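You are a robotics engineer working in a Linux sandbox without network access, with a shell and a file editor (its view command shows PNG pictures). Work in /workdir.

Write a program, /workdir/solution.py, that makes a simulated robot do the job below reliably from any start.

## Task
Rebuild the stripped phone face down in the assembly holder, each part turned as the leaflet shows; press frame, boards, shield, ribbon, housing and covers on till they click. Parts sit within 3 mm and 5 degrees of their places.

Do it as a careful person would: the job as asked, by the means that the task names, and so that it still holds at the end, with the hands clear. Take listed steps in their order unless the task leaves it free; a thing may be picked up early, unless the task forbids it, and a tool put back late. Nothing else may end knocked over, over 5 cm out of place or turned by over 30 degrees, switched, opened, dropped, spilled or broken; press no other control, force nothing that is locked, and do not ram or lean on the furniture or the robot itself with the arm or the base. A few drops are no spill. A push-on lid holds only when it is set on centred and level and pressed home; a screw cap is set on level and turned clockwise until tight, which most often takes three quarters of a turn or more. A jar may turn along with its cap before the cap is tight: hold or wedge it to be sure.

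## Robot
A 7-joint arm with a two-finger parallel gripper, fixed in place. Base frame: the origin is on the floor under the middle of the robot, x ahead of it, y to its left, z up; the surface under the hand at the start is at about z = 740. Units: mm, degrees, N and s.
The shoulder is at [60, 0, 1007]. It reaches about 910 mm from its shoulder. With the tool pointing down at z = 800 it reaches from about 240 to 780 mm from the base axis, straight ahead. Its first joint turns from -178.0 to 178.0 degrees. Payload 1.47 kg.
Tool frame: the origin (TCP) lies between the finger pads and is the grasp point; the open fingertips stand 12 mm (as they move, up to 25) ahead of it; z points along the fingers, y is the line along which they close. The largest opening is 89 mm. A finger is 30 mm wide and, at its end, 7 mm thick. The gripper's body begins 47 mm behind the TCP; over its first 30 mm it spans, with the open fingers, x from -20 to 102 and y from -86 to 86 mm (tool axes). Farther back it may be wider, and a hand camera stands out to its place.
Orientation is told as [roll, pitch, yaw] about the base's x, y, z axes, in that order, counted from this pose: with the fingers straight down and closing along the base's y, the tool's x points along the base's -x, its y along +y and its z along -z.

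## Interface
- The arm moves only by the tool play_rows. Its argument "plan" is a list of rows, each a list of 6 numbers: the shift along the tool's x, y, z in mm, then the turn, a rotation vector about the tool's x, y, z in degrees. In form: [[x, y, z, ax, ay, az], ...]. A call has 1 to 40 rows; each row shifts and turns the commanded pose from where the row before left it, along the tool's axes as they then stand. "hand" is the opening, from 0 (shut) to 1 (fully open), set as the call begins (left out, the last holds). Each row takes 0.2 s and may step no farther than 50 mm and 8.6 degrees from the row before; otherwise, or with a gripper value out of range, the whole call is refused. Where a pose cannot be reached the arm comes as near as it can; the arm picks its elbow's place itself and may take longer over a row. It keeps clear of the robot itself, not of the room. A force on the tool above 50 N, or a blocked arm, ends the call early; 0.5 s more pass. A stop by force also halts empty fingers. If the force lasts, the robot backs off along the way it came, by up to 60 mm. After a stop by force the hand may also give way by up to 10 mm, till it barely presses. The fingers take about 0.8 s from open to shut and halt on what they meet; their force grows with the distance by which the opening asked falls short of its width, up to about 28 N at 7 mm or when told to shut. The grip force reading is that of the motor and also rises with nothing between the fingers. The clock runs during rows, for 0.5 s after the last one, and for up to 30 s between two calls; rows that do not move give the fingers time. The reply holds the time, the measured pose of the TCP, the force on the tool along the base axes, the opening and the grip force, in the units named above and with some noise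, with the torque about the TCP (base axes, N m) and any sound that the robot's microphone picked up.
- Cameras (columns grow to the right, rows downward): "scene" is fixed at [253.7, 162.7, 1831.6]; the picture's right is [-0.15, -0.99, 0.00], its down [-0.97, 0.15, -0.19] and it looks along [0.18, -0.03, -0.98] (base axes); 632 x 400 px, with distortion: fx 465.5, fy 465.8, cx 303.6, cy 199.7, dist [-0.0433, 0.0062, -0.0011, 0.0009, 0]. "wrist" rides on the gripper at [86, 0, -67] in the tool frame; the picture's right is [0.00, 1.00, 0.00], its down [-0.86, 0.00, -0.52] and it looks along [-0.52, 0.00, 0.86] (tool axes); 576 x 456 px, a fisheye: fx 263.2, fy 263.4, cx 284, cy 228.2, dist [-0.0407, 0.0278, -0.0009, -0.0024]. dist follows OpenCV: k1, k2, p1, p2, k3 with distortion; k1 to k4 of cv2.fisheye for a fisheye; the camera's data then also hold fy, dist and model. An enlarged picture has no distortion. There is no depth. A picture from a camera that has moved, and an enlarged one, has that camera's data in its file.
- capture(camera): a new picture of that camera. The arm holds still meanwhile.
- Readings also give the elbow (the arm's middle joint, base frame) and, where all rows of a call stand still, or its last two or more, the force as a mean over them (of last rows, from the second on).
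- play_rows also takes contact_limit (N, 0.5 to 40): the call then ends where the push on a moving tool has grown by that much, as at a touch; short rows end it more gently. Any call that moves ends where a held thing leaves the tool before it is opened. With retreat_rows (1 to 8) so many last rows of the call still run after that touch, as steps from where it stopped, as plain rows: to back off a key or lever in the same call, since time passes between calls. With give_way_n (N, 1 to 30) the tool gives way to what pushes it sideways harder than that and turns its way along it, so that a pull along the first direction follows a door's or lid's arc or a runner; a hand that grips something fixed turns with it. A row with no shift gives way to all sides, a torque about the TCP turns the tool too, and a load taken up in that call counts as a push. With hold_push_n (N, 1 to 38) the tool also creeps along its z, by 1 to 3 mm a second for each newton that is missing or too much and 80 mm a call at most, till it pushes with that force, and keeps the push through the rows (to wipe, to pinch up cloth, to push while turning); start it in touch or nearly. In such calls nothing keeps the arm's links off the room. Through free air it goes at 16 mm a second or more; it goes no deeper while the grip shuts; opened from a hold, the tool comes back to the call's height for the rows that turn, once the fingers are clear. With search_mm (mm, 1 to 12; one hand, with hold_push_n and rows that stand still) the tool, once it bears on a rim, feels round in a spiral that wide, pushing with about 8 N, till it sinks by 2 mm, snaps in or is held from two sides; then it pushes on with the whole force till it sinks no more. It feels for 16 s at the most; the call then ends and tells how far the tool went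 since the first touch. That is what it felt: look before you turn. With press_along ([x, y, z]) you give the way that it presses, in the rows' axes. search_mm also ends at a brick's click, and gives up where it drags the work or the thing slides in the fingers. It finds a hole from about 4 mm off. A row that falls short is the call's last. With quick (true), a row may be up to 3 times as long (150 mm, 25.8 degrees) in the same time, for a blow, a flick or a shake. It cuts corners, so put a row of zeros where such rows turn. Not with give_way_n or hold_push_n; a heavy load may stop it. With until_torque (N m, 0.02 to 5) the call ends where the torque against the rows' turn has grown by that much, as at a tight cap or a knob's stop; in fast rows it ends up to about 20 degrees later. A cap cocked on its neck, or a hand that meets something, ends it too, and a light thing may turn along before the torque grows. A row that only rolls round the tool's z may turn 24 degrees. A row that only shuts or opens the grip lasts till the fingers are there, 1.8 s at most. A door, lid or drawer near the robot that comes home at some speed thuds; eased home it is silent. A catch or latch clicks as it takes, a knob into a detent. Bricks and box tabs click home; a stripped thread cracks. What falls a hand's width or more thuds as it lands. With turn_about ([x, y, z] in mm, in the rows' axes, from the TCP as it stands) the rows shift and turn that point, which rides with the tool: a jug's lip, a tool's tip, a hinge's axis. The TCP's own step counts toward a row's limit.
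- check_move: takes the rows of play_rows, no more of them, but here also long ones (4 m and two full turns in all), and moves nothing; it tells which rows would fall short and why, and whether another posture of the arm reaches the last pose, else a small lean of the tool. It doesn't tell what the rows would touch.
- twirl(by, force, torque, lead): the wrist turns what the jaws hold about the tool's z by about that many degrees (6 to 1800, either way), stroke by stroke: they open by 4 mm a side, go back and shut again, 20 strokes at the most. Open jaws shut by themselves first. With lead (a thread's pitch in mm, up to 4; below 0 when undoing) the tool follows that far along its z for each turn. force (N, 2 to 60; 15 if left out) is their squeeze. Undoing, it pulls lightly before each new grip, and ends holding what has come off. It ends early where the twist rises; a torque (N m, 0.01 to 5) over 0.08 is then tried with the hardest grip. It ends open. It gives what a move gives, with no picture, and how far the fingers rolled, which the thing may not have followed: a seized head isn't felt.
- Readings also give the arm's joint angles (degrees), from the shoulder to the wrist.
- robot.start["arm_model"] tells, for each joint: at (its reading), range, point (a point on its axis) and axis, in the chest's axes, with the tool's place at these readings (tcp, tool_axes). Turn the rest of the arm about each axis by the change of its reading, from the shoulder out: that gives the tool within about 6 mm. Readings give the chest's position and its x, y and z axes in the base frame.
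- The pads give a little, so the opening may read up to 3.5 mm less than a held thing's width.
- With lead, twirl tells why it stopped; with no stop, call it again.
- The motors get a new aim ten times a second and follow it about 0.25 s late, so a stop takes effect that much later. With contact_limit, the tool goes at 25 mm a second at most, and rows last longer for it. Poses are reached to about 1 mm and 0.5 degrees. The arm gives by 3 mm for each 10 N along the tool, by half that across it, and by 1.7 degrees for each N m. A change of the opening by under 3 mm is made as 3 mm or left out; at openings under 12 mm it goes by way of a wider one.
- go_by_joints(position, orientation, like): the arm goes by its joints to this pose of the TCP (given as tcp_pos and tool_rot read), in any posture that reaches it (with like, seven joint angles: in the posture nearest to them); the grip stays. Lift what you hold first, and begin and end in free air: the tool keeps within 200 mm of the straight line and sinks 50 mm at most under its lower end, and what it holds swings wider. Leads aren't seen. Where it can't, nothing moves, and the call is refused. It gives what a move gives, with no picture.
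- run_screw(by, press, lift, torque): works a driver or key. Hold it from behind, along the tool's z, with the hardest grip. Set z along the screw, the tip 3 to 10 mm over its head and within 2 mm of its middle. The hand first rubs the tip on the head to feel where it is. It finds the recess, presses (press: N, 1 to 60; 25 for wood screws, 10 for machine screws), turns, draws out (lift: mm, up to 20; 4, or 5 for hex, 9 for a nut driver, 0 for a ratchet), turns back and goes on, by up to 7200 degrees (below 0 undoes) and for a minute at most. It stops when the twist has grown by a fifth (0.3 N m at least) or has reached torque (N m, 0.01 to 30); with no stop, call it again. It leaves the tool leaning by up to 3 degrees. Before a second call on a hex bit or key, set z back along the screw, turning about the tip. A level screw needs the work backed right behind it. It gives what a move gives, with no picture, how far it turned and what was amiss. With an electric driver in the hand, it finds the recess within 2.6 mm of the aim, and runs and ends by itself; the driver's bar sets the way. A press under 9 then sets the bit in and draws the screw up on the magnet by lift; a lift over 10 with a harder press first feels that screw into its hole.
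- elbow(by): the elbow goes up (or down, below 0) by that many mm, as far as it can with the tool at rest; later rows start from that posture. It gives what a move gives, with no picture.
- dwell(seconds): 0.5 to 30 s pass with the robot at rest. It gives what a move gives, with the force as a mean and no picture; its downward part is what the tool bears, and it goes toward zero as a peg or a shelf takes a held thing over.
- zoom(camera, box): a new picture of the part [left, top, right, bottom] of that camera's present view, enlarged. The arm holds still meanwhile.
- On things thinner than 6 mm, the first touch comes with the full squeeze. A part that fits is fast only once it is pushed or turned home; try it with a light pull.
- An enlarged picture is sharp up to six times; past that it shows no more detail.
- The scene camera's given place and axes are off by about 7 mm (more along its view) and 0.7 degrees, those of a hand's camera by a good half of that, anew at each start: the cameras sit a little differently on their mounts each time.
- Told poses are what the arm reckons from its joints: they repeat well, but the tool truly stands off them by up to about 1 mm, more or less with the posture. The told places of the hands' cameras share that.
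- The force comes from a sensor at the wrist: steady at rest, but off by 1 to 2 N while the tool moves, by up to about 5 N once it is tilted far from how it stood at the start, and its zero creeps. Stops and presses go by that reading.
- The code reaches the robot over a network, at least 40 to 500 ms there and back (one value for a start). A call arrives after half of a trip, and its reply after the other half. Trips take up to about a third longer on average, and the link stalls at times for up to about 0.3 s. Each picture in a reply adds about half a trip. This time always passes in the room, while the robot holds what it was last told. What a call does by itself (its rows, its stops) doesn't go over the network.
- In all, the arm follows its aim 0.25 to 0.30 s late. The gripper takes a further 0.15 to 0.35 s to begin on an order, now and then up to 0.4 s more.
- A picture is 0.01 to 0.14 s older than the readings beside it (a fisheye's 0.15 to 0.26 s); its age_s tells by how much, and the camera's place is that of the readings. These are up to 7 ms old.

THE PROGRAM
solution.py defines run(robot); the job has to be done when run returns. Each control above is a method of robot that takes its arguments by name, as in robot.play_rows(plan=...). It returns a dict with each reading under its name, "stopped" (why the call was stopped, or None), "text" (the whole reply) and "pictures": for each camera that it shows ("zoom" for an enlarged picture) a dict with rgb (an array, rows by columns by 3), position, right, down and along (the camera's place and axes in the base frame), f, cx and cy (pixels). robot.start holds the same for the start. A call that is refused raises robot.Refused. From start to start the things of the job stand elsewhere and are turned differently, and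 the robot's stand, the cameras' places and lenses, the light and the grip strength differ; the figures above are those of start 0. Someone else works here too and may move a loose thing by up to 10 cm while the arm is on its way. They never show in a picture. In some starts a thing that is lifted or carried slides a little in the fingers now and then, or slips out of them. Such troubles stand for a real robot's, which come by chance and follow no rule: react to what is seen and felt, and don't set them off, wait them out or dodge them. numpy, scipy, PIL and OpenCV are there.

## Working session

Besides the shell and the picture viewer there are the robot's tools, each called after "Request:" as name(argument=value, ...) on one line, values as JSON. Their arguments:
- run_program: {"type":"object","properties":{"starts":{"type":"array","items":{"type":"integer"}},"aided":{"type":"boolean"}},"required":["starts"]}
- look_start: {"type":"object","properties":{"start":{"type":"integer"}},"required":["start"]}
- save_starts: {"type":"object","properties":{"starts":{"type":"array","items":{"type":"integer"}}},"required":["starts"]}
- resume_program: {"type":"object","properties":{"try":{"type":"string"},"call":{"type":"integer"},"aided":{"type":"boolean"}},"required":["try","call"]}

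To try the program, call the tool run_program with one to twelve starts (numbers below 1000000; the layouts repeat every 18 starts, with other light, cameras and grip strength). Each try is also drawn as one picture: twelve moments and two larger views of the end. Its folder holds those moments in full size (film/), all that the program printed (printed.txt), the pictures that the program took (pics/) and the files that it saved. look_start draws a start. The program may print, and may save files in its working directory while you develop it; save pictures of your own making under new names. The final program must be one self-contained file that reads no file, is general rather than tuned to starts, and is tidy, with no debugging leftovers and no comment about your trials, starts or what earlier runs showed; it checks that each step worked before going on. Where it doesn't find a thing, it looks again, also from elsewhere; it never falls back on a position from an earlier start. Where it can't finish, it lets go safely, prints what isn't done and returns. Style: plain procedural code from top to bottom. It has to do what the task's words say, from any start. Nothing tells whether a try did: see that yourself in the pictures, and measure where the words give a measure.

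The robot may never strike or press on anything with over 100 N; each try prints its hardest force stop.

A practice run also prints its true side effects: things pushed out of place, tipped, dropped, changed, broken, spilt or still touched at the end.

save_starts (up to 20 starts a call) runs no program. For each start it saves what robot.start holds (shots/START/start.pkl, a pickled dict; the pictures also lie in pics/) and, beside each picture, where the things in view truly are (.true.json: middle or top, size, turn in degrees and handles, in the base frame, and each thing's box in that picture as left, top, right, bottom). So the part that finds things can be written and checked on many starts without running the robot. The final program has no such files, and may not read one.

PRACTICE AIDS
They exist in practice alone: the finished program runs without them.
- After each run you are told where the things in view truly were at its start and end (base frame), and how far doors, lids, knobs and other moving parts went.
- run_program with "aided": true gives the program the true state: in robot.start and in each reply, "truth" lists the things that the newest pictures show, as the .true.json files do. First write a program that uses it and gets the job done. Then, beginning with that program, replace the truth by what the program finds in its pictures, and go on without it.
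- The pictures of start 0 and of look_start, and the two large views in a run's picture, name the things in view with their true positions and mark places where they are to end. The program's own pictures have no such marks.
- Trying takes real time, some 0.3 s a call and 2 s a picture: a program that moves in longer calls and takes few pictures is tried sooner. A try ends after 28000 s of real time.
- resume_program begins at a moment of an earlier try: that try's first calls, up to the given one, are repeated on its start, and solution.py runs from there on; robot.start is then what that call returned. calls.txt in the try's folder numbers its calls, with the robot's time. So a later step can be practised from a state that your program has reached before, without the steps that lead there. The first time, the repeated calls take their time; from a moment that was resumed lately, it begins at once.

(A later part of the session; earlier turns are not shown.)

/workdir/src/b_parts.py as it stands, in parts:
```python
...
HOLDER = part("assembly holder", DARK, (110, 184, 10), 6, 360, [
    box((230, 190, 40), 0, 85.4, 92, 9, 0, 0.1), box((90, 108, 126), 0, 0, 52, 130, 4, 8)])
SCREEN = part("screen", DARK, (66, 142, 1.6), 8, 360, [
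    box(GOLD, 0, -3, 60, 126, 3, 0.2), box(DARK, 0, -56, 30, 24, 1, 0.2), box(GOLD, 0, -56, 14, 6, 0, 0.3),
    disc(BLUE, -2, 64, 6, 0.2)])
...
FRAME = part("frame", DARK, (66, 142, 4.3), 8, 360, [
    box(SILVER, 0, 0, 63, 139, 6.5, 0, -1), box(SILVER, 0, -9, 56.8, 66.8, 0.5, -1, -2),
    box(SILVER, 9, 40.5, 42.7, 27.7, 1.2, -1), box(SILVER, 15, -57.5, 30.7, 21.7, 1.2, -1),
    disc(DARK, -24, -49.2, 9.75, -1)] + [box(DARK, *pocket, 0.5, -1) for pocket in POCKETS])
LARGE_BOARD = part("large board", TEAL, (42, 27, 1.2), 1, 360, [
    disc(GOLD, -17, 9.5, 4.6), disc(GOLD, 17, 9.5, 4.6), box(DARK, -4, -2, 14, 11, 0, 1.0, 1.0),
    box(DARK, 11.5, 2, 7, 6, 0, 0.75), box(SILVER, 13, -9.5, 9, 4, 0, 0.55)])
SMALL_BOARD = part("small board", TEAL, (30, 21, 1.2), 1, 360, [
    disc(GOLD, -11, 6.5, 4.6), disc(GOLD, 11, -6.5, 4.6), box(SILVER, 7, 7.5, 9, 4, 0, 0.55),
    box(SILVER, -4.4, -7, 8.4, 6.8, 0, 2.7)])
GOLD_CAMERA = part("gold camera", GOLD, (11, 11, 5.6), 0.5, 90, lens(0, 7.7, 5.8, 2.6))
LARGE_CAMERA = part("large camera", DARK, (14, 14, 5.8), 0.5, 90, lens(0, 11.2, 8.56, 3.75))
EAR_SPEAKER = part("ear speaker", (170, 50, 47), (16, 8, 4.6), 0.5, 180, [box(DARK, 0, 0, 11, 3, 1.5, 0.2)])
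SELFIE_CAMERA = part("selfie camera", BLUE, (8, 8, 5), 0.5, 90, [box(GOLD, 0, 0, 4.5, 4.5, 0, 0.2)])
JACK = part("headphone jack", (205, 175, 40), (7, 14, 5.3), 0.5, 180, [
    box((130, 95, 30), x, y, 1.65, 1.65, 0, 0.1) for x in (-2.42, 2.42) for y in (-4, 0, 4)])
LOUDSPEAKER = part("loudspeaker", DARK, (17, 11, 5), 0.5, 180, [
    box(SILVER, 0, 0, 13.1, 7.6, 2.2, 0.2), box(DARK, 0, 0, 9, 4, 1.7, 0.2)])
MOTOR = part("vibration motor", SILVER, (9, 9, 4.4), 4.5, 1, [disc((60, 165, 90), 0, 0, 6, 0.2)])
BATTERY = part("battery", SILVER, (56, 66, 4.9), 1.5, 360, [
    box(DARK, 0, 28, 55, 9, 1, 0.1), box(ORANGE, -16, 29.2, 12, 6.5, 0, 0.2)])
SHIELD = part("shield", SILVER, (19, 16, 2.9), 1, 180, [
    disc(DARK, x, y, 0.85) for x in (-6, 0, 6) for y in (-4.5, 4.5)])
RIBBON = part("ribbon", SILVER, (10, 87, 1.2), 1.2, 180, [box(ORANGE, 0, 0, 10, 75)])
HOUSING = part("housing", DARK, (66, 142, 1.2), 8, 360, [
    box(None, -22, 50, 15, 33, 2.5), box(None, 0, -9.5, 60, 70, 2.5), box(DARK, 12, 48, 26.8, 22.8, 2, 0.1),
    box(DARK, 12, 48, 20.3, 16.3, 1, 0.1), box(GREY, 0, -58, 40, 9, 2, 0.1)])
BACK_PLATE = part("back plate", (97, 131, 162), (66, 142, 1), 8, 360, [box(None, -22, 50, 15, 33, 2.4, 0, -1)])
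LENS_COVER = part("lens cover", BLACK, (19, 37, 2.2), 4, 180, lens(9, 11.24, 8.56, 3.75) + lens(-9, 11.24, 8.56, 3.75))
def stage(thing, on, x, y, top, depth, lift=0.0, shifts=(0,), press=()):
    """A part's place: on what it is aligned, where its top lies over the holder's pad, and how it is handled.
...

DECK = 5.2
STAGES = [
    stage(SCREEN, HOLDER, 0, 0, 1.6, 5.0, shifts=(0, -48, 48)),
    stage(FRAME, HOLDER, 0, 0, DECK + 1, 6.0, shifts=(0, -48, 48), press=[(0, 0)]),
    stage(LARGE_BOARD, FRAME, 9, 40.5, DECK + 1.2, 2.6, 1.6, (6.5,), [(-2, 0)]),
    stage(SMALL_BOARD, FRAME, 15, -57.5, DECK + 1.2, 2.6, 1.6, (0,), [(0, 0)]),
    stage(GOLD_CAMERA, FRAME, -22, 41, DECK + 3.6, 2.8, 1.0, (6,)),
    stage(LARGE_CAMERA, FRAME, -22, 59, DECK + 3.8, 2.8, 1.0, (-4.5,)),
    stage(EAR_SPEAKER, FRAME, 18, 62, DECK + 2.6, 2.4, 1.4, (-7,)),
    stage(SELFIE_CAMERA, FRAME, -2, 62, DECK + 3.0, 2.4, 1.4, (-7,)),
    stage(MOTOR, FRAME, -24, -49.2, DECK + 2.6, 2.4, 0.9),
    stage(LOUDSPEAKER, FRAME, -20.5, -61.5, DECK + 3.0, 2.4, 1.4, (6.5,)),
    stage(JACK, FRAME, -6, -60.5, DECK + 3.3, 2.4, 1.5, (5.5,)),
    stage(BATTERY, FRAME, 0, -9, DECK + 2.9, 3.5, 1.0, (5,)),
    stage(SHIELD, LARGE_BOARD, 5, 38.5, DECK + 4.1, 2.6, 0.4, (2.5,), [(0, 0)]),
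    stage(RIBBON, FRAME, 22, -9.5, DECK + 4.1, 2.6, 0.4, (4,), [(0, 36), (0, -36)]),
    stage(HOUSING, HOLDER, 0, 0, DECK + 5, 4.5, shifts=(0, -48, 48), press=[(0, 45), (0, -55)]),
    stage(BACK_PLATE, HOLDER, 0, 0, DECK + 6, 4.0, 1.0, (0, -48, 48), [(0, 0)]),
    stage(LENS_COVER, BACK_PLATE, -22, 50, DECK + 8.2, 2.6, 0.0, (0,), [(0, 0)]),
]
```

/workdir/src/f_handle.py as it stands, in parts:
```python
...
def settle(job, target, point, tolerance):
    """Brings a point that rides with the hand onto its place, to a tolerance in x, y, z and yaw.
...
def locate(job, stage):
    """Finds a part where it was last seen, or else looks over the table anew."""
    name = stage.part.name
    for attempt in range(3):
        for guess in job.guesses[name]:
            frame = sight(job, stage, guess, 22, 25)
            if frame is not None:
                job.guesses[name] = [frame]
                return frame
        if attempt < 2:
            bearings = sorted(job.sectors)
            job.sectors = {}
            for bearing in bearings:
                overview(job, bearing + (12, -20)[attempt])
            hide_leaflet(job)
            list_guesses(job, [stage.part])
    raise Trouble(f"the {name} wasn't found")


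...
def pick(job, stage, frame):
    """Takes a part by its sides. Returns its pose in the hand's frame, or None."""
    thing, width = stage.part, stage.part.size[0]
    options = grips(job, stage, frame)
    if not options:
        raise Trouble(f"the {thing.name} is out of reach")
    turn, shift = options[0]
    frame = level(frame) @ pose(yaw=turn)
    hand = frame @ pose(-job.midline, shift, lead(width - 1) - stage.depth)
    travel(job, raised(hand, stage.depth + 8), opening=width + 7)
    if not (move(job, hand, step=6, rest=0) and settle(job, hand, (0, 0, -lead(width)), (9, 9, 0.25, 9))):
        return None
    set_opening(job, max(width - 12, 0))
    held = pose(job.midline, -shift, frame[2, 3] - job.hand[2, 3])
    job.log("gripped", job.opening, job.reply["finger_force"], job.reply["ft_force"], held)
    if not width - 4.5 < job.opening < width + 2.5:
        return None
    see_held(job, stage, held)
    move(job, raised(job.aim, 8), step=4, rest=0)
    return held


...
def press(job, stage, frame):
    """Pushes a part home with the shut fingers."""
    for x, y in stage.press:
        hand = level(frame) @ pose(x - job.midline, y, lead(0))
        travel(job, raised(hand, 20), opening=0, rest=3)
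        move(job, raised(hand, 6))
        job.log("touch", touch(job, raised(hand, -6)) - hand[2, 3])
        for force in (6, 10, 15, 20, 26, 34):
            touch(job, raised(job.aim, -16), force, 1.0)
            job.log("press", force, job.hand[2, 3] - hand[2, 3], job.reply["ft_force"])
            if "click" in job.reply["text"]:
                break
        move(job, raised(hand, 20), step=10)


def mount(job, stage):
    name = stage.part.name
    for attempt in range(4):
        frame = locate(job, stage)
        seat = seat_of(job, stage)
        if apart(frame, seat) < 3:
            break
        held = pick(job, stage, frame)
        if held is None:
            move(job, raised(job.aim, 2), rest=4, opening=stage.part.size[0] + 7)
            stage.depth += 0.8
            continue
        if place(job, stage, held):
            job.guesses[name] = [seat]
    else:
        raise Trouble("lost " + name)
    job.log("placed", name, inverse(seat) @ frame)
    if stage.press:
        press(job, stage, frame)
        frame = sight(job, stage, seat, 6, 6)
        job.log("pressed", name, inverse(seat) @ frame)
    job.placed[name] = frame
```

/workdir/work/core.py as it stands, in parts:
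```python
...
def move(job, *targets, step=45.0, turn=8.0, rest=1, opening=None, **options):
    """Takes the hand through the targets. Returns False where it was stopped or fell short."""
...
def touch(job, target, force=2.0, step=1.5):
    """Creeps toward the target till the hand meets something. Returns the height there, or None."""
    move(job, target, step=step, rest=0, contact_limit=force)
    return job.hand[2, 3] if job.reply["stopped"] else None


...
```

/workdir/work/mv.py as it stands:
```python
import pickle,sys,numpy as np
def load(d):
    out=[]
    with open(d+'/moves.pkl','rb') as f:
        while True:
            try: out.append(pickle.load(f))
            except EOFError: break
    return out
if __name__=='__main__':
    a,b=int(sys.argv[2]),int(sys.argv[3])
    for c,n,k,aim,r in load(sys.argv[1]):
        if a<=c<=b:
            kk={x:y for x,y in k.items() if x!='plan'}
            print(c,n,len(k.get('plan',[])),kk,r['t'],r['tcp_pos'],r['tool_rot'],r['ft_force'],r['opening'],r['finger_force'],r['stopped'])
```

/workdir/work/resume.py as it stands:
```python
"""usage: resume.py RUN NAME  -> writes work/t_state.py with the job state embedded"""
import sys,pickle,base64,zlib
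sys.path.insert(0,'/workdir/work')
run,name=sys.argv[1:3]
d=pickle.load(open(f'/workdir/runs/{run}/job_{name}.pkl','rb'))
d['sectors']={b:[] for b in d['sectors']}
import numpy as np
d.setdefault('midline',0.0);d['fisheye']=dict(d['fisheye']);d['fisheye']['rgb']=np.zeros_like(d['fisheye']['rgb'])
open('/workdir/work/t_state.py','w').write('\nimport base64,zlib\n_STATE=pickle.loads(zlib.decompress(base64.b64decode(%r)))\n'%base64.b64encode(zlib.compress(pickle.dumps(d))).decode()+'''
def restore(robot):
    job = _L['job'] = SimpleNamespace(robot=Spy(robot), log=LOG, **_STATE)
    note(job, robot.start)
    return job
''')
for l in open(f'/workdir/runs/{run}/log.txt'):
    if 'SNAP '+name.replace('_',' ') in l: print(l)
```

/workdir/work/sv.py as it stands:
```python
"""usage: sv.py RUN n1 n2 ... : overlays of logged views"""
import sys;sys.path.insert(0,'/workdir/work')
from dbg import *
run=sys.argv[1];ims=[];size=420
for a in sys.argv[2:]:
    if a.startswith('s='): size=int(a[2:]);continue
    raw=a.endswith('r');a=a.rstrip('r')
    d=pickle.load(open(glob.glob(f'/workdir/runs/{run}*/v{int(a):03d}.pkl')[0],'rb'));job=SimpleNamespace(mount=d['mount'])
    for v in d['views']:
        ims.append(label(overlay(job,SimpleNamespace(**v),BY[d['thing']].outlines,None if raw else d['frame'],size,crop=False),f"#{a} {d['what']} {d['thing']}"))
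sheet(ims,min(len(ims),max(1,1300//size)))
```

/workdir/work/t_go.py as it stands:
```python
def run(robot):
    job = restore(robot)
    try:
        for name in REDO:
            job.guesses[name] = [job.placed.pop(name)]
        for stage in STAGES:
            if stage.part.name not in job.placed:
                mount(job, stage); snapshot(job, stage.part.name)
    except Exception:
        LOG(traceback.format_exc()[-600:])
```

Request:
resume_program(try="020_start0", call=94)

```text
start 0: the program ran to its end; ended at 724 s after 262 calls; force stops 0; side effects: ph rest c is still touched; ph motor is still touched; picture: runs/021_start0/film.png
truly, at the start (base frame, mm): copper backed screen middle [428.0, 358.0, 754.0], turned -92.0 degrees; large camera module middle [623.0, 205.0, 756.0], turned -105.0 degrees; gold camera module middle [611.0, 162.0, 756.0], turned -105.0 degrees; blue selfie camera middle [378.0, 92.0, 743.0], turned 2.0 degrees; red ear speaker middle [571.0, 173.0, 755.0], turned -105.0 degrees; round vibration motor middle [542.0, 227.0, 755.0], turned -105.0 degrees; black loudspeaker middle [502.0, 238.0, 756.0], turned -105.0 degrees; yellow headphone jack middle [530.0, 184.0, 756.0], turned -105.0 degrees; white pouch battery middle [360.0, -98.0, 755.0], turned -71.0 degrees; pocketed middle frame middle [431.0, 458.0, 756.0], turned -92.0 degrees; large teal circuit board middle [487.0, -35.0, 754.0], turned -71.0 degrees; small teal port board middle [440.0, -51.0, 755.0], turned -71.0 degrees; silver shield can middle [490.0, 195.0, 754.0], turned -105.0 degrees; orange ribbon link middle [481.0, -84.0, 753.0], turned -71.0 degrees; black inner housing middle [516.0, -210.0, 752.0], turned -89.0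 degrees; steel blue back plate middle [517.0, -310.0, 754.0], turned -89.0 degrees
truly, at the end (base frame, mm): copper backed screen middle [497.0, 75.0, 759.0], turned -90.0 degrees; large camera module middle [556.0, 97.0, 764.0], turned -91.0 degrees; gold camera module middle [539.0, 97.0, 764.0], turned -91.0 degrees; blue selfie camera middle [559.0, 77.0, 764.0], turned 0.0 degrees; red ear speaker middle [559.0, 56.0, 764.0], turned -91.0 degrees; round vibration motor middle [528.0, 261.0, 747.0], turned -111.0 degrees; black loudspeaker middle [494.0, 264.0, 755.0], turned -109.0 degrees; yellow headphone jack middle [520.0, 212.0, 755.0], turned -108.0 degrees; white pouch battery middle [360.0, -97.0, 755.0], turned -71.0 degrees; pocketed middle frame middle [497.0, 75.0, 763.0], turned -90.0 degrees; large teal circuit board middle [538.0, 66.0, 765.0], turned -90.0 degrees; small teal port board middle [440.0, 60.0, 765.0], turned -90.0 degrees; silver shield can middle [480.0, 225.0, 754.0], turned -108.0 degrees; orange ribbon link middle [481.0, -83.0, 753.0], turned -71.0 degrees; black inner housing middle [516.0, -210.0, 752.0], turned -89.0 degrees; steel blue back plate middle [517.0, -310.0, 754.0], turned -89.0 degrees
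```

```bash
cd /workdir; grep -v ' spot ' runs/021_start0/log.txt | cut -c1-200
```

```text
   4   195 sight frame 0.81 (496.99 76.38 765.09 | -90.05 | -0.1 -0.1) #1
   4   195 placed frame (0.03 0.09 0.89 | -0.06 | -0.2 -0.1)
   7   202 touch -2.69
   8   204 press 6 -2.79 [0.1, -0.6, 1.2]
   9   207 press 10 -2.79 [0.1, -0.9, 2.3]
  10   210 press 15 -2.79 [-0.4, -0.6, 2.9]
  11   210 TEXT ['heard: snap']
  11   213 press 20 -3.99 [-0.8, -0.9, 3.2]
  12   217 press 26 -3.99 [-1.3, -1.1, 4.0]
  13   222 press 34 -4.09 [-1.6, -1.0, 5.2]
  18   232 sight frame 0.79 (497.11 76.77 764.25 | -90.05 | 0.1 0.0) #2
  18   232 pressed frame (-0.36 0.20 0.05 | -0.06 | -0.1 0.0)
  18   232 SNAP frame
  22   242 sight large board 0.90 (487.26 -33.81 754.29 | -70.81 | -0.1 -0.6) #3
  25   248 settle 1 [ 0.57  0.36 -0.03  0.09]
  26   250 gripped 42.00 27.90 [0.2, -0.8, 0.5] (-1.19 -6.50 -21.71 | 0.00 | 0.0 0.0)
  27   250 held large board 0.63 0.93 (-1.36 -6.22 -21.68 | -0.07 | -0.6 0.2) #4
  30   256 held large board 0.58 1.00 (-1.23 -6.30 -21.47 | -0.10 | -0.4 0.2) #5
  31   256 base frame 0.85 (-0.24 0.08 -0.20 | 0.00 | -0.0 -0.0) #6
  36   266 settle 4 [-0.01  0.06  0.98 -0.05]
  37   268 down True (0.16 0.15 2.41 | 0.05 | -0.3 0.2) [0.5, -1.0, 1.0]
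  38   268 held large board 0.62 0.91 (-1.46 -6.48 -21.48 | -0.12 | -0.4 0.3) #7
  44   281 sight large board 0.90 (537.70 67.66 765.71 | -90.02 | -0.1 -0.0) #8
  44   281 placed large board (0.08 0.09 1.20 | 0.03 | -0.2 -0.1)
  47   288 touch 1.09
  48   290 press 6 0.99 [-0.2, -0.8, 1.4]
  49   292 press 10 0.99 [-0.6, -1.0, 2.0]
  50   295 press 15 0.89 [-0.8, -1.0, 2.7]
  51   295 TEXT ['heard: snap']
  51   298 press 20 -0.11 [-1.6, -1.2, 3.3]
  52   302 press 26 -0.11 [-3.0, -1.0, 5.4]
  53   307 press 34 -0.21 [-3.6, -1.2, 7.0]
  58   318 sight large board 0.86 (537.42 67.73 764.11 | -89.89 | -0.4 -0.2) #9
  58   318 pressed large board (0.01 -0.19 -0.40 | 0.16 | -0.5 -0.2)
  58   318 SNAP large board
  62   327 sight small board 0.92 (440.03 -50.28 754.37 | -71.09 | -0.0 0.1) #10
  65   333 settle 1 [ 0.43  0.33 -0.07  0.31]
  66   335 gripped 24.10 21.60 [-0.7, -2.6, 7.5] (-1.23 0.00 -25.43 | 0.00 | 0.0 0.0)
  71   346 sight small board 0.95 (438.75 -43.99 753.92 | -69.81 | -0.2 0.3) #11
  76   356 settle 3 [ 0.37 -0.75  0.18  0.09]
  77   358 gripped 30.10 28.20 [0.3, -1.1, 0.3] (-1.23 0.00 -21.58 | 0.00 | 0.0 0.0)
  78   358 held small board 0.57 0.77 (-1.55 0.45 -21.73 | -0.10 | -0.4 -0.2) #12
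  81   363 held small board 0.56 0.93 (-1.00 -0.30 -21.47 | 0.17 | -0.5 -0.6) #13
  82   363 base frame 0.92 (0.17 -0.18 -0.12 | 0.01 | 0.0 -0.0) #14
  85   370 settle 2 [ 0.01 -0.08  1.61 -0.01]
  86   372 down True (0.12 -0.11 3.49 | 0.01 | -0.5 -0.5) [0.2, -0.5, 0.9]
  87   372 held small board 0.54 0.86 (-1.55 0.02 -21.51 | 0.00 | -0.4 -0.3) #15
  93   385 sight small board 0.70 (439.10 61.59 764.90 | -90.53 | -0.8 0.9) #16
  93   385 placed small board (0.24 -0.50 0.54 | -0.48 | -0.9 0.9)
  96   390 touch 6.00
  97   393 press 6 4.50 [2.9, -1.1, 0.6]
  98   395 press 10 3.70 [3.4, -1.2, 2.2]
  99   398 press 15 3.50 [1.9, -1.6, 3.8]
 100   398 TEXT ['heard: snap']
 100   402 press 20 2.50 [3.2, -1.7, 2.8]
 101   406 press 26 2.60 [2.7, -1.5, 3.3]
 102   410 press 34 2.50 [3.1, -1.2, 2.8]
 107   420 sight small board 0.89 (439.65 61.68 764.78 | -90.00 | 0.3 -0.4) #17
 107   420 pressed small board (0.14 0.05 0.42 | 0.05 | 0.2 -0.4)
 107   420 SNAP small board
 111   429 sight gold camera 0.86 (611.29 163.47 758.72 | -14.77 | 1.6 -1.4) #18
 114   434 settle 1 [-0.04  0.15 -0.1   0.13]
 115   437 gripped 10.80 27.70 [-0.2, -0.9, 1.0] (-1.00 -6.00 -22.48 | 0.00 | 0.0 0.0)
 116   437 held gold camera 0.77 0.81 (-1.06 -6.29 -22.18 | 0.30 | -0.4 -0.5) #19
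 119   442 held gold camera 0.71 0.76 (-1.61 -5.81 -22.18 | 0.37 | 0.0 -0.3) #20
 120   442 base frame 0.82 (0.05 -0.04 0.18 | -0.02 | 0.0 -0.0) #21
 122   447 settle 1 [-0.1  -0.11  1.2   0.26]
 123   449 down True (-0.21 0.50 0.80 | -0.27 | 0.2 -0.0) [0.4, -0.9, 0.9]
 124   449 held gold camera 0.65 0.72 (-1.24 -5.45 -22.13 | 0.26 | -0.1 -0.4) #22
 130   463 sight gold camera 0.89 (538.30 99.02 767.35 | -90.72 | 0.9 0.9) #23
 130   463 placed gold camera (-0.28 0.17 0.42 | -0.67 | 0.9 0.9)
 130   463 SNAP gold camera
 134   471 sight large camera 0.97 (623.02 205.89 759.18 | -15.23 | 0.5 -0.7) #24
 136   475 settle 0 [-0.32  0.5  -0.1  -0.13]
 137   478 gripped 0.00 22.00 [0.8, -1.2, 3.0] (-1.61 4.50 -24.12 | 0.00 | 0.0 0.0)
 142   488 sight large camera 0.92 (621.50 203.47 758.41 | -13.58 | 0.2 0.0) #25
 144   493 settle 0 [-0.32  0.22  0.03  0.12]
 145   495 gripped 14.00 28.00 [0.0, -0.7, 1.1] (-1.61 4.50 -21.69 | 0.00 | 0.0 0.0)
 146   495 held large camera 0.07 0.84 (-1.20 4.37 -21.40 | 0.29 | 0.1 0.2) #26
 149   500 held large camera 0.36 0.82 (-1.23 4.84 -21.29 | 0.22 | 0.4 0.3) #27
 150   500 base frame 0.79 (0.02 0.10 0.03 | 0.03 | -0.0 0.0) #28
 151   503 settle 0 [-0.09 -0.07  0.06  0.16]
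 152   505 down True (0.03 0.05 1.63 | -0.16 | 0.5 0.5) [0.0, -0.9, 1.1]
 153   505 held large camera 0.38 0.82 (-1.37 4.80 -20.99 | 0.18 | 0.4 0.1) #29
 159   518 sight large camera 0.89 (556.05 97.95 767.15 | -91.03 | -0.0 0.2) #30
 159   518 placed large camera (0.77 -0.08 -0.01 | -0.98 | -0.1 0.1)
 159   518 SNAP large camera
 163   527 sight ear speaker 0.91 (570.79 174.78 757.89 | -105.04 | -0.2 -0.4) #31
 165   531 settle 0 [-0.19  0.31 -0.16 -0.14]
 166   534 gripped 0.00 21.70 [0.4, -1.4, 3.3] (-1.23 7.00 -24.51 | 0.00 | 0.0 0.0)
 171   545 sight ear speaker 0.84 (570.20 172.49 757.55 | -104.18 | -0.7 0.0) #32
 174   551 settle 1 [-0.35  0.39  0.    0.02]
 175   553 gripped 16.10 27.50 [0.0, -1.0, 0.8] (-1.23 7.00 -22.15 | 0.00 | 0.0 0.0)
 176   553 held ear speaker 0.66 0.77 (-0.98 7.16 -21.82 | 0.31 | -0.4 -0.3) #33
 179   558 held ear speaker 0.81 0.77 (-1.19 7.31 -21.81 | 0.26 | -0.2 -0.3) #34
 180   558 base frame 0.57 (-0.59 -0.23 -0.07 | -0.15 | 0.0 -0.1) #35
 182   563 settle 1 [-0.13 -0.01  0.34 -0.06]
 183   565 down True (-0.31 -0.07 3.56 | 0.06 | 0.0 -0.1) [0.7, -0.5, 0.9]
 184   565 held ear speaker 0.84 0.73 (-1.31 7.37 -21.61 | 0.23 | -0.1 -0.3) #36
 190   578 sight ear speaker 0.93 (559.00 58.51 766.41 | -90.20 | -0.4 -0.0) #37
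 190   578 placed ear speaker (0.21 -0.09 0.48 | -0.15 | -0.5 -0.1)
 190   578 SNAP ear speaker
 194   587 sight selfie camera 0.71 (378.20 93.66 745.96 | -88.28 | -0.2 0.2) #38
 197   593 settle 1 [-0.16 -0.53 -0.15  0.12]
 198   596 gripped 0.00 22.30 [1.1, -0.8, 2.9] (-1.19 7.00 -23.54 | 0.00 | 0.0 0.0)
 203   606 sight selfie camera 0.94 (377.80 94.41 745.48 | -88.86 | -0.3 0.1) #39
 206   612 settle 1 [ 0.14 -0.66  0.17  0.04]
 207   615 gripped 8.00 27.60 [0.0, -1.3, 0.6] (-1.19 7.00 -21.72 | 0.00 | 0.0 0.0)
 208   615 held selfie camera 0.63 0.82 (-1.37 7.69 -21.49 | 0.71 | -0.8 -0.2) #40
 211   620 held selfie camera 0.69 0.85 (-1.83 7.39 -21.49 | -0.10 | 0.4 -0.5) #41
 212   620 base frame 0.71 (0.16 -0.10 -0.03 | -0.04 | -0.0 -0.0) #42
 215   627 settle 2 [-0.1   0.06 -0.15  0.3 ]
 216   629 down True (-0.04 0.10 3.05 | -0.30 | 0.7 -0.2) [0.2, -1.1, 1.6]
 217   629 held selfie camera 0.75 0.75 (-1.70 7.57 -21.57 | 0.02 | 1.5 -1.3) #43
 223   642 sight selfie camera 0.78 (558.86 78.18 767.05 | -90.09 | 0.3 -0.4) #44
 223   642 placed selfie camera (0.54 -0.25 0.71 | -0.04 | 0.3 -0.4)
 223   642 SNAP selfie camera
 227   650 sight vibration motor 0.74 (541.87 228.53 757.91 | -63.26 | 4.4 -4.4) #45
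 232   660 settle 3 [-0.25 -0.03  0.26 -0.06]
 233   662 gripped 0.00 23.00 [0.2, -1.2, 0.9] (-1.83 0.00 -22.79 | 0.00 | 0.0 0.0)
 238   673 sight vibration motor 0.82 (535.24 237.52 749.75 | -64.96 | 2.5 0.5) #46
 248   694 sight vibration motor 0.94 (529.24 245.41 749.46 | -62.11 | -0.9 1.2) #47
 257   714 sight vibration motor 0.92 (523.75 252.80 749.97 | -72.39 | -1.2 -1.4) #48
 262   724 Traceback (most recent call last):
  File "solution.py", line 1063, in run
    mount(job, stage); snapshot(job, stage.part.name)
    ~~~~~^^^^^^^^^^^^
  File "solution.py", line 995, in mount
    raise Trouble("lost " + name)
<run_path>.Trouble: lost vibration motor
```

```bash
cd /workdir && python3 - <<'EOF'
p='src/f_handle.py';s=open(p).read()
s=s.replace("""    if not (move(job, hand, step=6, rest=0) and settle(""","""    if not (touch(job, hand, 2.0, 3.0) is None and settle(""")
s=s.replace("for force in (6, 10, 15, 20, 26, 34):","for force in (16, 20, 24, 30, 36):")
s=s.replace('"click" in job','"snap" in job')
s=s.replace("for attempt in range(4):\n        frame = locate","for attempt in range(3):\n        frame = locate")
open(p,'w').write(s)
p='src/b_parts.py';s=open(p).read()
a=s.index("DECK = 5.2")
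s=s[:a]+'''DECK = 5.2
STAGES = [
    stage(SCREEN, HOLDER, 0, 0, 1.6, 5.0, shifts=(0, -48, 48)),
    stage(FRAME, HOLDER, 0, 0, DECK + 1, 6.0, shifts=(0, -48, 48), press=[(0, 0)]),
    stage(LARGE_BOARD, FRAME, 9, 40.5, DECK + 1.2, 3.6, 1.6, (6.5,), [(-2, 0)]),
    stage(SMALL_BOARD, FRAME, 15, -57.5, DECK + 1.2, 3.6, 1.6, (0,), [(-4.4, 3.5)]),
    stage(GOLD_CAMERA, FRAME, -22, 41, DECK + 3.8, 3.7, 1.0, (6,)),
    stage(LARGE_CAMERA, FRAME, -22, 59, DECK + 3.8, 3.7, 1.0, (-4.5,)),
    stage(EAR_SPEAKER, FRAME, 18, 62, DECK + 2.9, 3.6, 1.4, (-7,)),
    stage(SELFIE_CAMERA, FRAME, -2, 62, DECK + 3.4, 3.6, 1.4, (-7,)),
    stage(MOTOR, FRAME, -24, -49.2, DECK + 2.9, 3.6, 0.9),
    stage(LOUDSPEAKER, FRAME, -20.5, -61.5, DECK + 3.2, 3.6, 1.4, (6.5,)),
    stage(JACK, FRAME, -6, -60.5, DECK + 3.4, 3.6, 1.5, (5.5,)),
    stage(BATTERY, FRAME, 0, -9, DECK + 2.9, 4.0, 1.0, (5,)),
    stage(SHIELD, LARGE_BOARD, 5, 38.5, DECK + 4.1, 3.6, 0.4, (2.5,), [(0, 0)]),
    stage(RIBBON, FRAME, 22, -9.5, DECK + 4.1, 3.6, 0.4, (4,), [(0, 0), (0, 36), (0, -36)]),
    stage(HOUSING, HOLDER, 0, 0, DECK + 5, 4.5, shifts=(0, -48, 48), press=[(0, 45), (0, -55)]),
    stage(BACK_PLATE, HOLDER, 0, 0, DECK + 6, 4.0, 1.0, (0, -48, 48), [(0, 0)]),
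    stage(LENS_COVER, BACK_PLATE, -22, 50, DECK + 8.2, 3.6, 0.0, (0,), [(0, 0)]),
]
'''
open(p,'w').write(s)
EOF
python3 work/resume.py 021_start0 selfie_camera; echo "REDO=[]" >> work/t_state.py; work/mk.sh work/t_log.py work/t_state.py work/t_go.py; python3 -c "import solution"; grep -n ' 642\.' runs/021_start0/calls.txt
```

```text
 223   642 SNAP selfie camera

316:316 642.1 s play_rows
317:317 642.5 s zoom
```

Request:
resume_program(try="021_start0", call=317)

```text
start 0: the program ran to its end; ended at 939 s after 155 calls; force stops 0; side effects: none; picture: runs/022_start0/film.png
truly, at the start (base frame, mm): copper backed screen middle [428.0, 358.0, 754.0], turned -92.0 degrees; large camera module middle [623.0, 205.0, 756.0], turned -105.0 degrees; gold camera module middle [611.0, 162.0, 756.0], turned -105.0 degrees; blue selfie camera middle [378.0, 92.0, 743.0], turned 2.0 degrees; red ear speaker middle [571.0, 173.0, 755.0], turned -105.0 degrees; round vibration motor middle [542.0, 227.0, 755.0], turned -105.0 degrees; black loudspeaker middle [502.0, 238.0, 756.0], turned -105.0 degrees; yellow headphone jack middle [530.0, 184.0, 756.0], turned -105.0 degrees; white pouch battery middle [360.0, -98.0, 755.0], turned -71.0 degrees; pocketed middle frame middle [431.0, 458.0, 756.0], turned -92.0 degrees; large teal circuit board middle [487.0, -35.0, 754.0], turned -71.0 degrees; small teal port board middle [440.0, -51.0, 755.0], turned -71.0 degrees; silver shield can middle [490.0, 195.0, 754.0], turned -105.0 degrees; orange ribbon link middle [481.0, -84.0, 753.0], turned -71.0 degrees; black inner housing middle [516.0, -210.0, 752.0], turned -89.0 degrees; steel blue back plate middle [517.0, -310.0, 754.0], turned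 -89.0 degrees
truly, at the end (base frame, mm): copper backed screen middle [497.0, 75.0, 759.0], turned -91.0 degrees; large camera module middle [556.0, 96.0, 764.0], turned -92.0 degrees; gold camera module middle [539.0, 97.0, 764.0], turned -92.0 degrees; blue selfie camera middle [559.0, 77.0, 764.0], turned -1.0 degrees; red ear speaker middle [558.0, 56.0, 764.0], turned -91.0 degrees; round vibration motor middle [448.0, 100.0, 764.0], turned -134.0 degrees; black loudspeaker middle [437.0, 96.0, 765.0], turned -91.0 degrees; yellow headphone jack middle [436.0, 82.0, 764.0], turned -89.0 degrees; white pouch battery middle [488.0, 75.0, 764.0], turned -90.0 degrees; pocketed middle frame middle [497.0, 75.0, 763.0], turned -91.0 degrees; large teal circuit board middle [537.0, 66.0, 765.0], turned -91.0 degrees; small teal port board middle [439.0, 61.0, 765.0], turned -91.0 degrees; silver shield can middle [497.0, 214.0, 746.0], turned -106.0 degrees; orange ribbon link middle [481.0, -83.0, 753.0], turned -71.0 degrees; black inner housing middle [516.0, -210.0, 752.0], turned -89.0 degrees; steel blue back plate middle [517.0, -310.0, 754.0], turned -89.0 degrees
```

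```bash
cd /workdir; grep -v ' spot ' runs/022_start0/log.txt | cut -c1-200
```

```text
   4   650 sight vibration motor 0.90 (542.09 228.34 758.02 | -63.59 | -1.4 -0.2) #1
   7   657 settle 1 [-0.44  0.09  0.08 -0.09]
   8   660 gripped 8.80 28.10 [0.1, -1.4, 0.7] (-1.83 0.00 -21.68 | 0.00 | 0.0 0.0)
   9   660 held vibration motor 0.36 0.78 (-1.53 -0.78 -21.93 | -0.02 | 1.3 -1.3) #2
  12   665 held vibration motor 0.37 0.87 (-1.33 -0.89 -21.71 | 0.00 | 0.7 0.5) #3
  13   665 base frame 0.93 (0.21 -0.03 0.13 | -0.17 | -0.0 -0.1) #4
  16   672 settle 2 [ 0.1   0.09 -0.05  0.18]
  17   674 down True (-0.21 0.59 1.55 | -0.18 | 0.9 0.7) [0.1, -1.1, 1.2]
  18   674 held vibration motor 0.42 0.87 (-1.14 -1.58 -22.11 | -0.01 | 1.7 0.0) #5
  24   688 sight vibration motor 0.88 (448.15 100.96 766.43 | -85.81 | -2.5 -0.1) #6
  24   688 placed vibration motor (-0.15 0.21 0.33 | 4.24 | -2.6 -0.1)
  24   688 SNAP vibration motor
  28   696 sight loudspeaker 0.77 (501.02 239.44 757.33 | -102.58 | -0.5 -4.5) #7
  30   701 settle 0 [-0.03  0.08  0.11  0.12]
  31   704 gripped 17.10 27.80 [0.2, -1.5, 0.7] (-1.33 -6.50 -21.87 | 0.00 | 0.0 0.0)
  32   704 held loudspeaker 0.50 0.79 (-1.16 -9.29 -21.64 | -0.23 | -1.2 -1.6) #8
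  35   710 held loudspeaker 0.51 0.81 (-1.58 -9.47 -21.73 | -0.31 | -1.2 -1.5) #9
  36   710 base frame 0.89 (-0.43 -0.34 -0.09 | -0.23 | -0.0 -0.1) #10
  39   716 settle 2 [ 0.02 -0.04  0.64 -0.07]
  40   718 down True (-0.14 0.48 1.66 | 0.07 | -1.1 -1.4) [-0.3, -1.4, 1.6]
  41   718 held loudspeaker 0.42 0.75 (-1.58 -9.29 -21.65 | -0.87 | -1.3 -1.2) #11
  47   732 sight loudspeaker 0.69 (435.97 97.66 767.77 | -90.79 | 5.5 0.2) #12
  47   732 placed loudspeaker (-0.34 0.34 1.38 | -0.74 | 5.5 0.2)
  47   732 SNAP loudspeaker
  51   740 sight headphone jack 1.00 (530.41 186.10 758.87 | -105.29 | -0.0 -0.2) #13
  53   746 settle 0 [ 0.05 -0.3   0.1  -0.09]
  54   748 gripped 6.60 28.50 [0.0, -1.2, 1.2] (-1.58 -5.50 -21.43 | 0.00 | 0.0 0.0)
  55   748 held headphone jack 0.24 0.91 (-1.57 -4.96 -21.23 | 0.17 | 0.0 -1.3) #14
  58   753 held headphone jack 0.31 0.85 (-1.28 -4.61 -21.33 | -1.52 | 0.3 0.0) #15
  59   753 base frame 0.93 (-0.33 -0.20 -0.03 | -0.25 | -0.0 -0.1) #16
  62   760 settle 2 [-0.02 -0.12  0.18  0.32]
  63   761 down True (-0.12 0.36 5.71 | -0.32 | 0.6 -0.1) [0.2, -1.4, 1.3]
  64   761 held headphone jack 0.32 0.94 (-1.42 -4.37 -21.18 | -2.24 | 0.4 1.1) #17
  70   776 sight headphone jack 0.74 (435.99 83.02 767.31 | -89.42 | 0.1 -1.8) #18
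  70   776 placed headphone jack (-0.19 -0.62 0.73 | 0.64 | 0.0 -1.8)
  70   776 SNAP headphone jack
  74   785 sight battery 0.81 (360.13 -96.79 758.54 | -71.01 | 0.4 -0.1) #19
  82   802 settle 6 [ 0.5  -0.    0.02  0.09]
  83   804 gripped 56.00 27.70 [0.1, -1.3, 1.3] (-1.28 -5.00 -18.46 | 0.00 | 0.0 0.0)
  84   804 held battery 0.42 0.99 (-1.50 -4.83 -19.06 | -0.29 | -0.2 -0.1) #20
  87   810 held battery 0.56 0.98 (-1.48 -5.28 -19.13 | -0.34 | -0.3 -0.0) #21
  88   810 base frame 0.81 (0.41 -0.49 -0.49 | -0.31 | -0.0 -0.0) #22
  94   822 settle 5 [ 0.06 -0.11  0.19  0.09]
  95   824 down True (-0.21 0.13 1.61 | -0.09 | -0.2 -0.0) [0.0, -0.9, 1.1]
  96   824 held battery 0.48 0.96 (-1.25 -5.16 -19.00 | -0.26 | -0.4 -0.1) #23
 102   838 sight battery 0.80 (487.65 76.25 765.65 | -90.29 | -0.4 -0.1) #24
 102   838 placed battery (0.53 -0.47 -0.49 | -0.23 | -0.5 -0.1)
 102   838 SNAP battery
 106   847 sight shield 0.78 (490.09 196.94 755.99 | -105.57 | -0.3 0.6) #25
 112   860 settle 4 [-0.13 -0.09 -0.1   0.13]
 113   862 gripped 19.20 28.20 [0.8, -0.9, 0.5] (-1.48 -2.50 -22.01 | 0.00 | 0.0 0.0)
 114   862 held shield 0.40 0.90 (-1.38 -3.17 -22.27 | -0.12 | 0.0 -1.3) #26
 116   864 TEXT ['stopped in row 3: the held thing left the tool; the commanded pose is now the measured one']
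 117   866 held shield 0.03 0.40 (-3.46 2.66 -22.22 | -1.15 | -1.2 6.5) #27
 121   875 sight shield 0.23 (494.00 198.53 761.28 | -111.90 | -9.0 9.1) #28
 141   898 guesses shield [(0.86, 496.0, 218.0, -108), (0.68, 272.0, 206.0, -88), (0.59, 272.0, 109.0, -88)]
 145   917 sight shield 0.94 (496.21 214.95 747.80 | -106.40 | -0.2 -0.3) #29
 152   933 sight shield 0.92 (496.41 214.84 747.96 | -106.29 | -0.4 -0.2) #30
 155   939 Traceback (most recent call last):
  File "solution.py", line 1063, in run
    mount(job, stage); snapshot(job, stage.part.name)
    ~~~~~^^^^^^^^^^^^
  File "solution.py", line 995, in mount
    raise Trouble("lost " + name)
<run_path>.Trouble: lost shield
```

```bash
cd /workdir && python3 work/mv.py runs/022_start0 112 117 | cut -c1-190; python3 work/sv.py 022 s=420 7 8 12 11 25 26
```

```text
112 play_rows 5 {} 860.0 [492.2, 194.8, 778.0] [-0.3, 0.0, 164.3] [0.7, -1.0, 0.4] 26.2 0.1 None
113 play_rows 5 {'hand': 0.07865168539325842} 862.5 [492.2, 194.8, 778.0] [-0.3, 0.0, 164.3] [0.8, -0.9, 0.5] 19.2 28.2 None
115 play_rows 2 {} 864.4 [491.9, 194.8, 786.1] [-0.2, 0.0, 164.3] [0.4, -1.5, 0.7] 19.2 28.2 None
116 play_rows 13 {} 865.6 [493.7, 188.8, 812.3] [-0.3, 0.1, 164.7] [0.2, -1.3, 0.6] 6.6 0.0 stopped in row 3: the held thing left the tool; the commanded pose is now the measured one
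```

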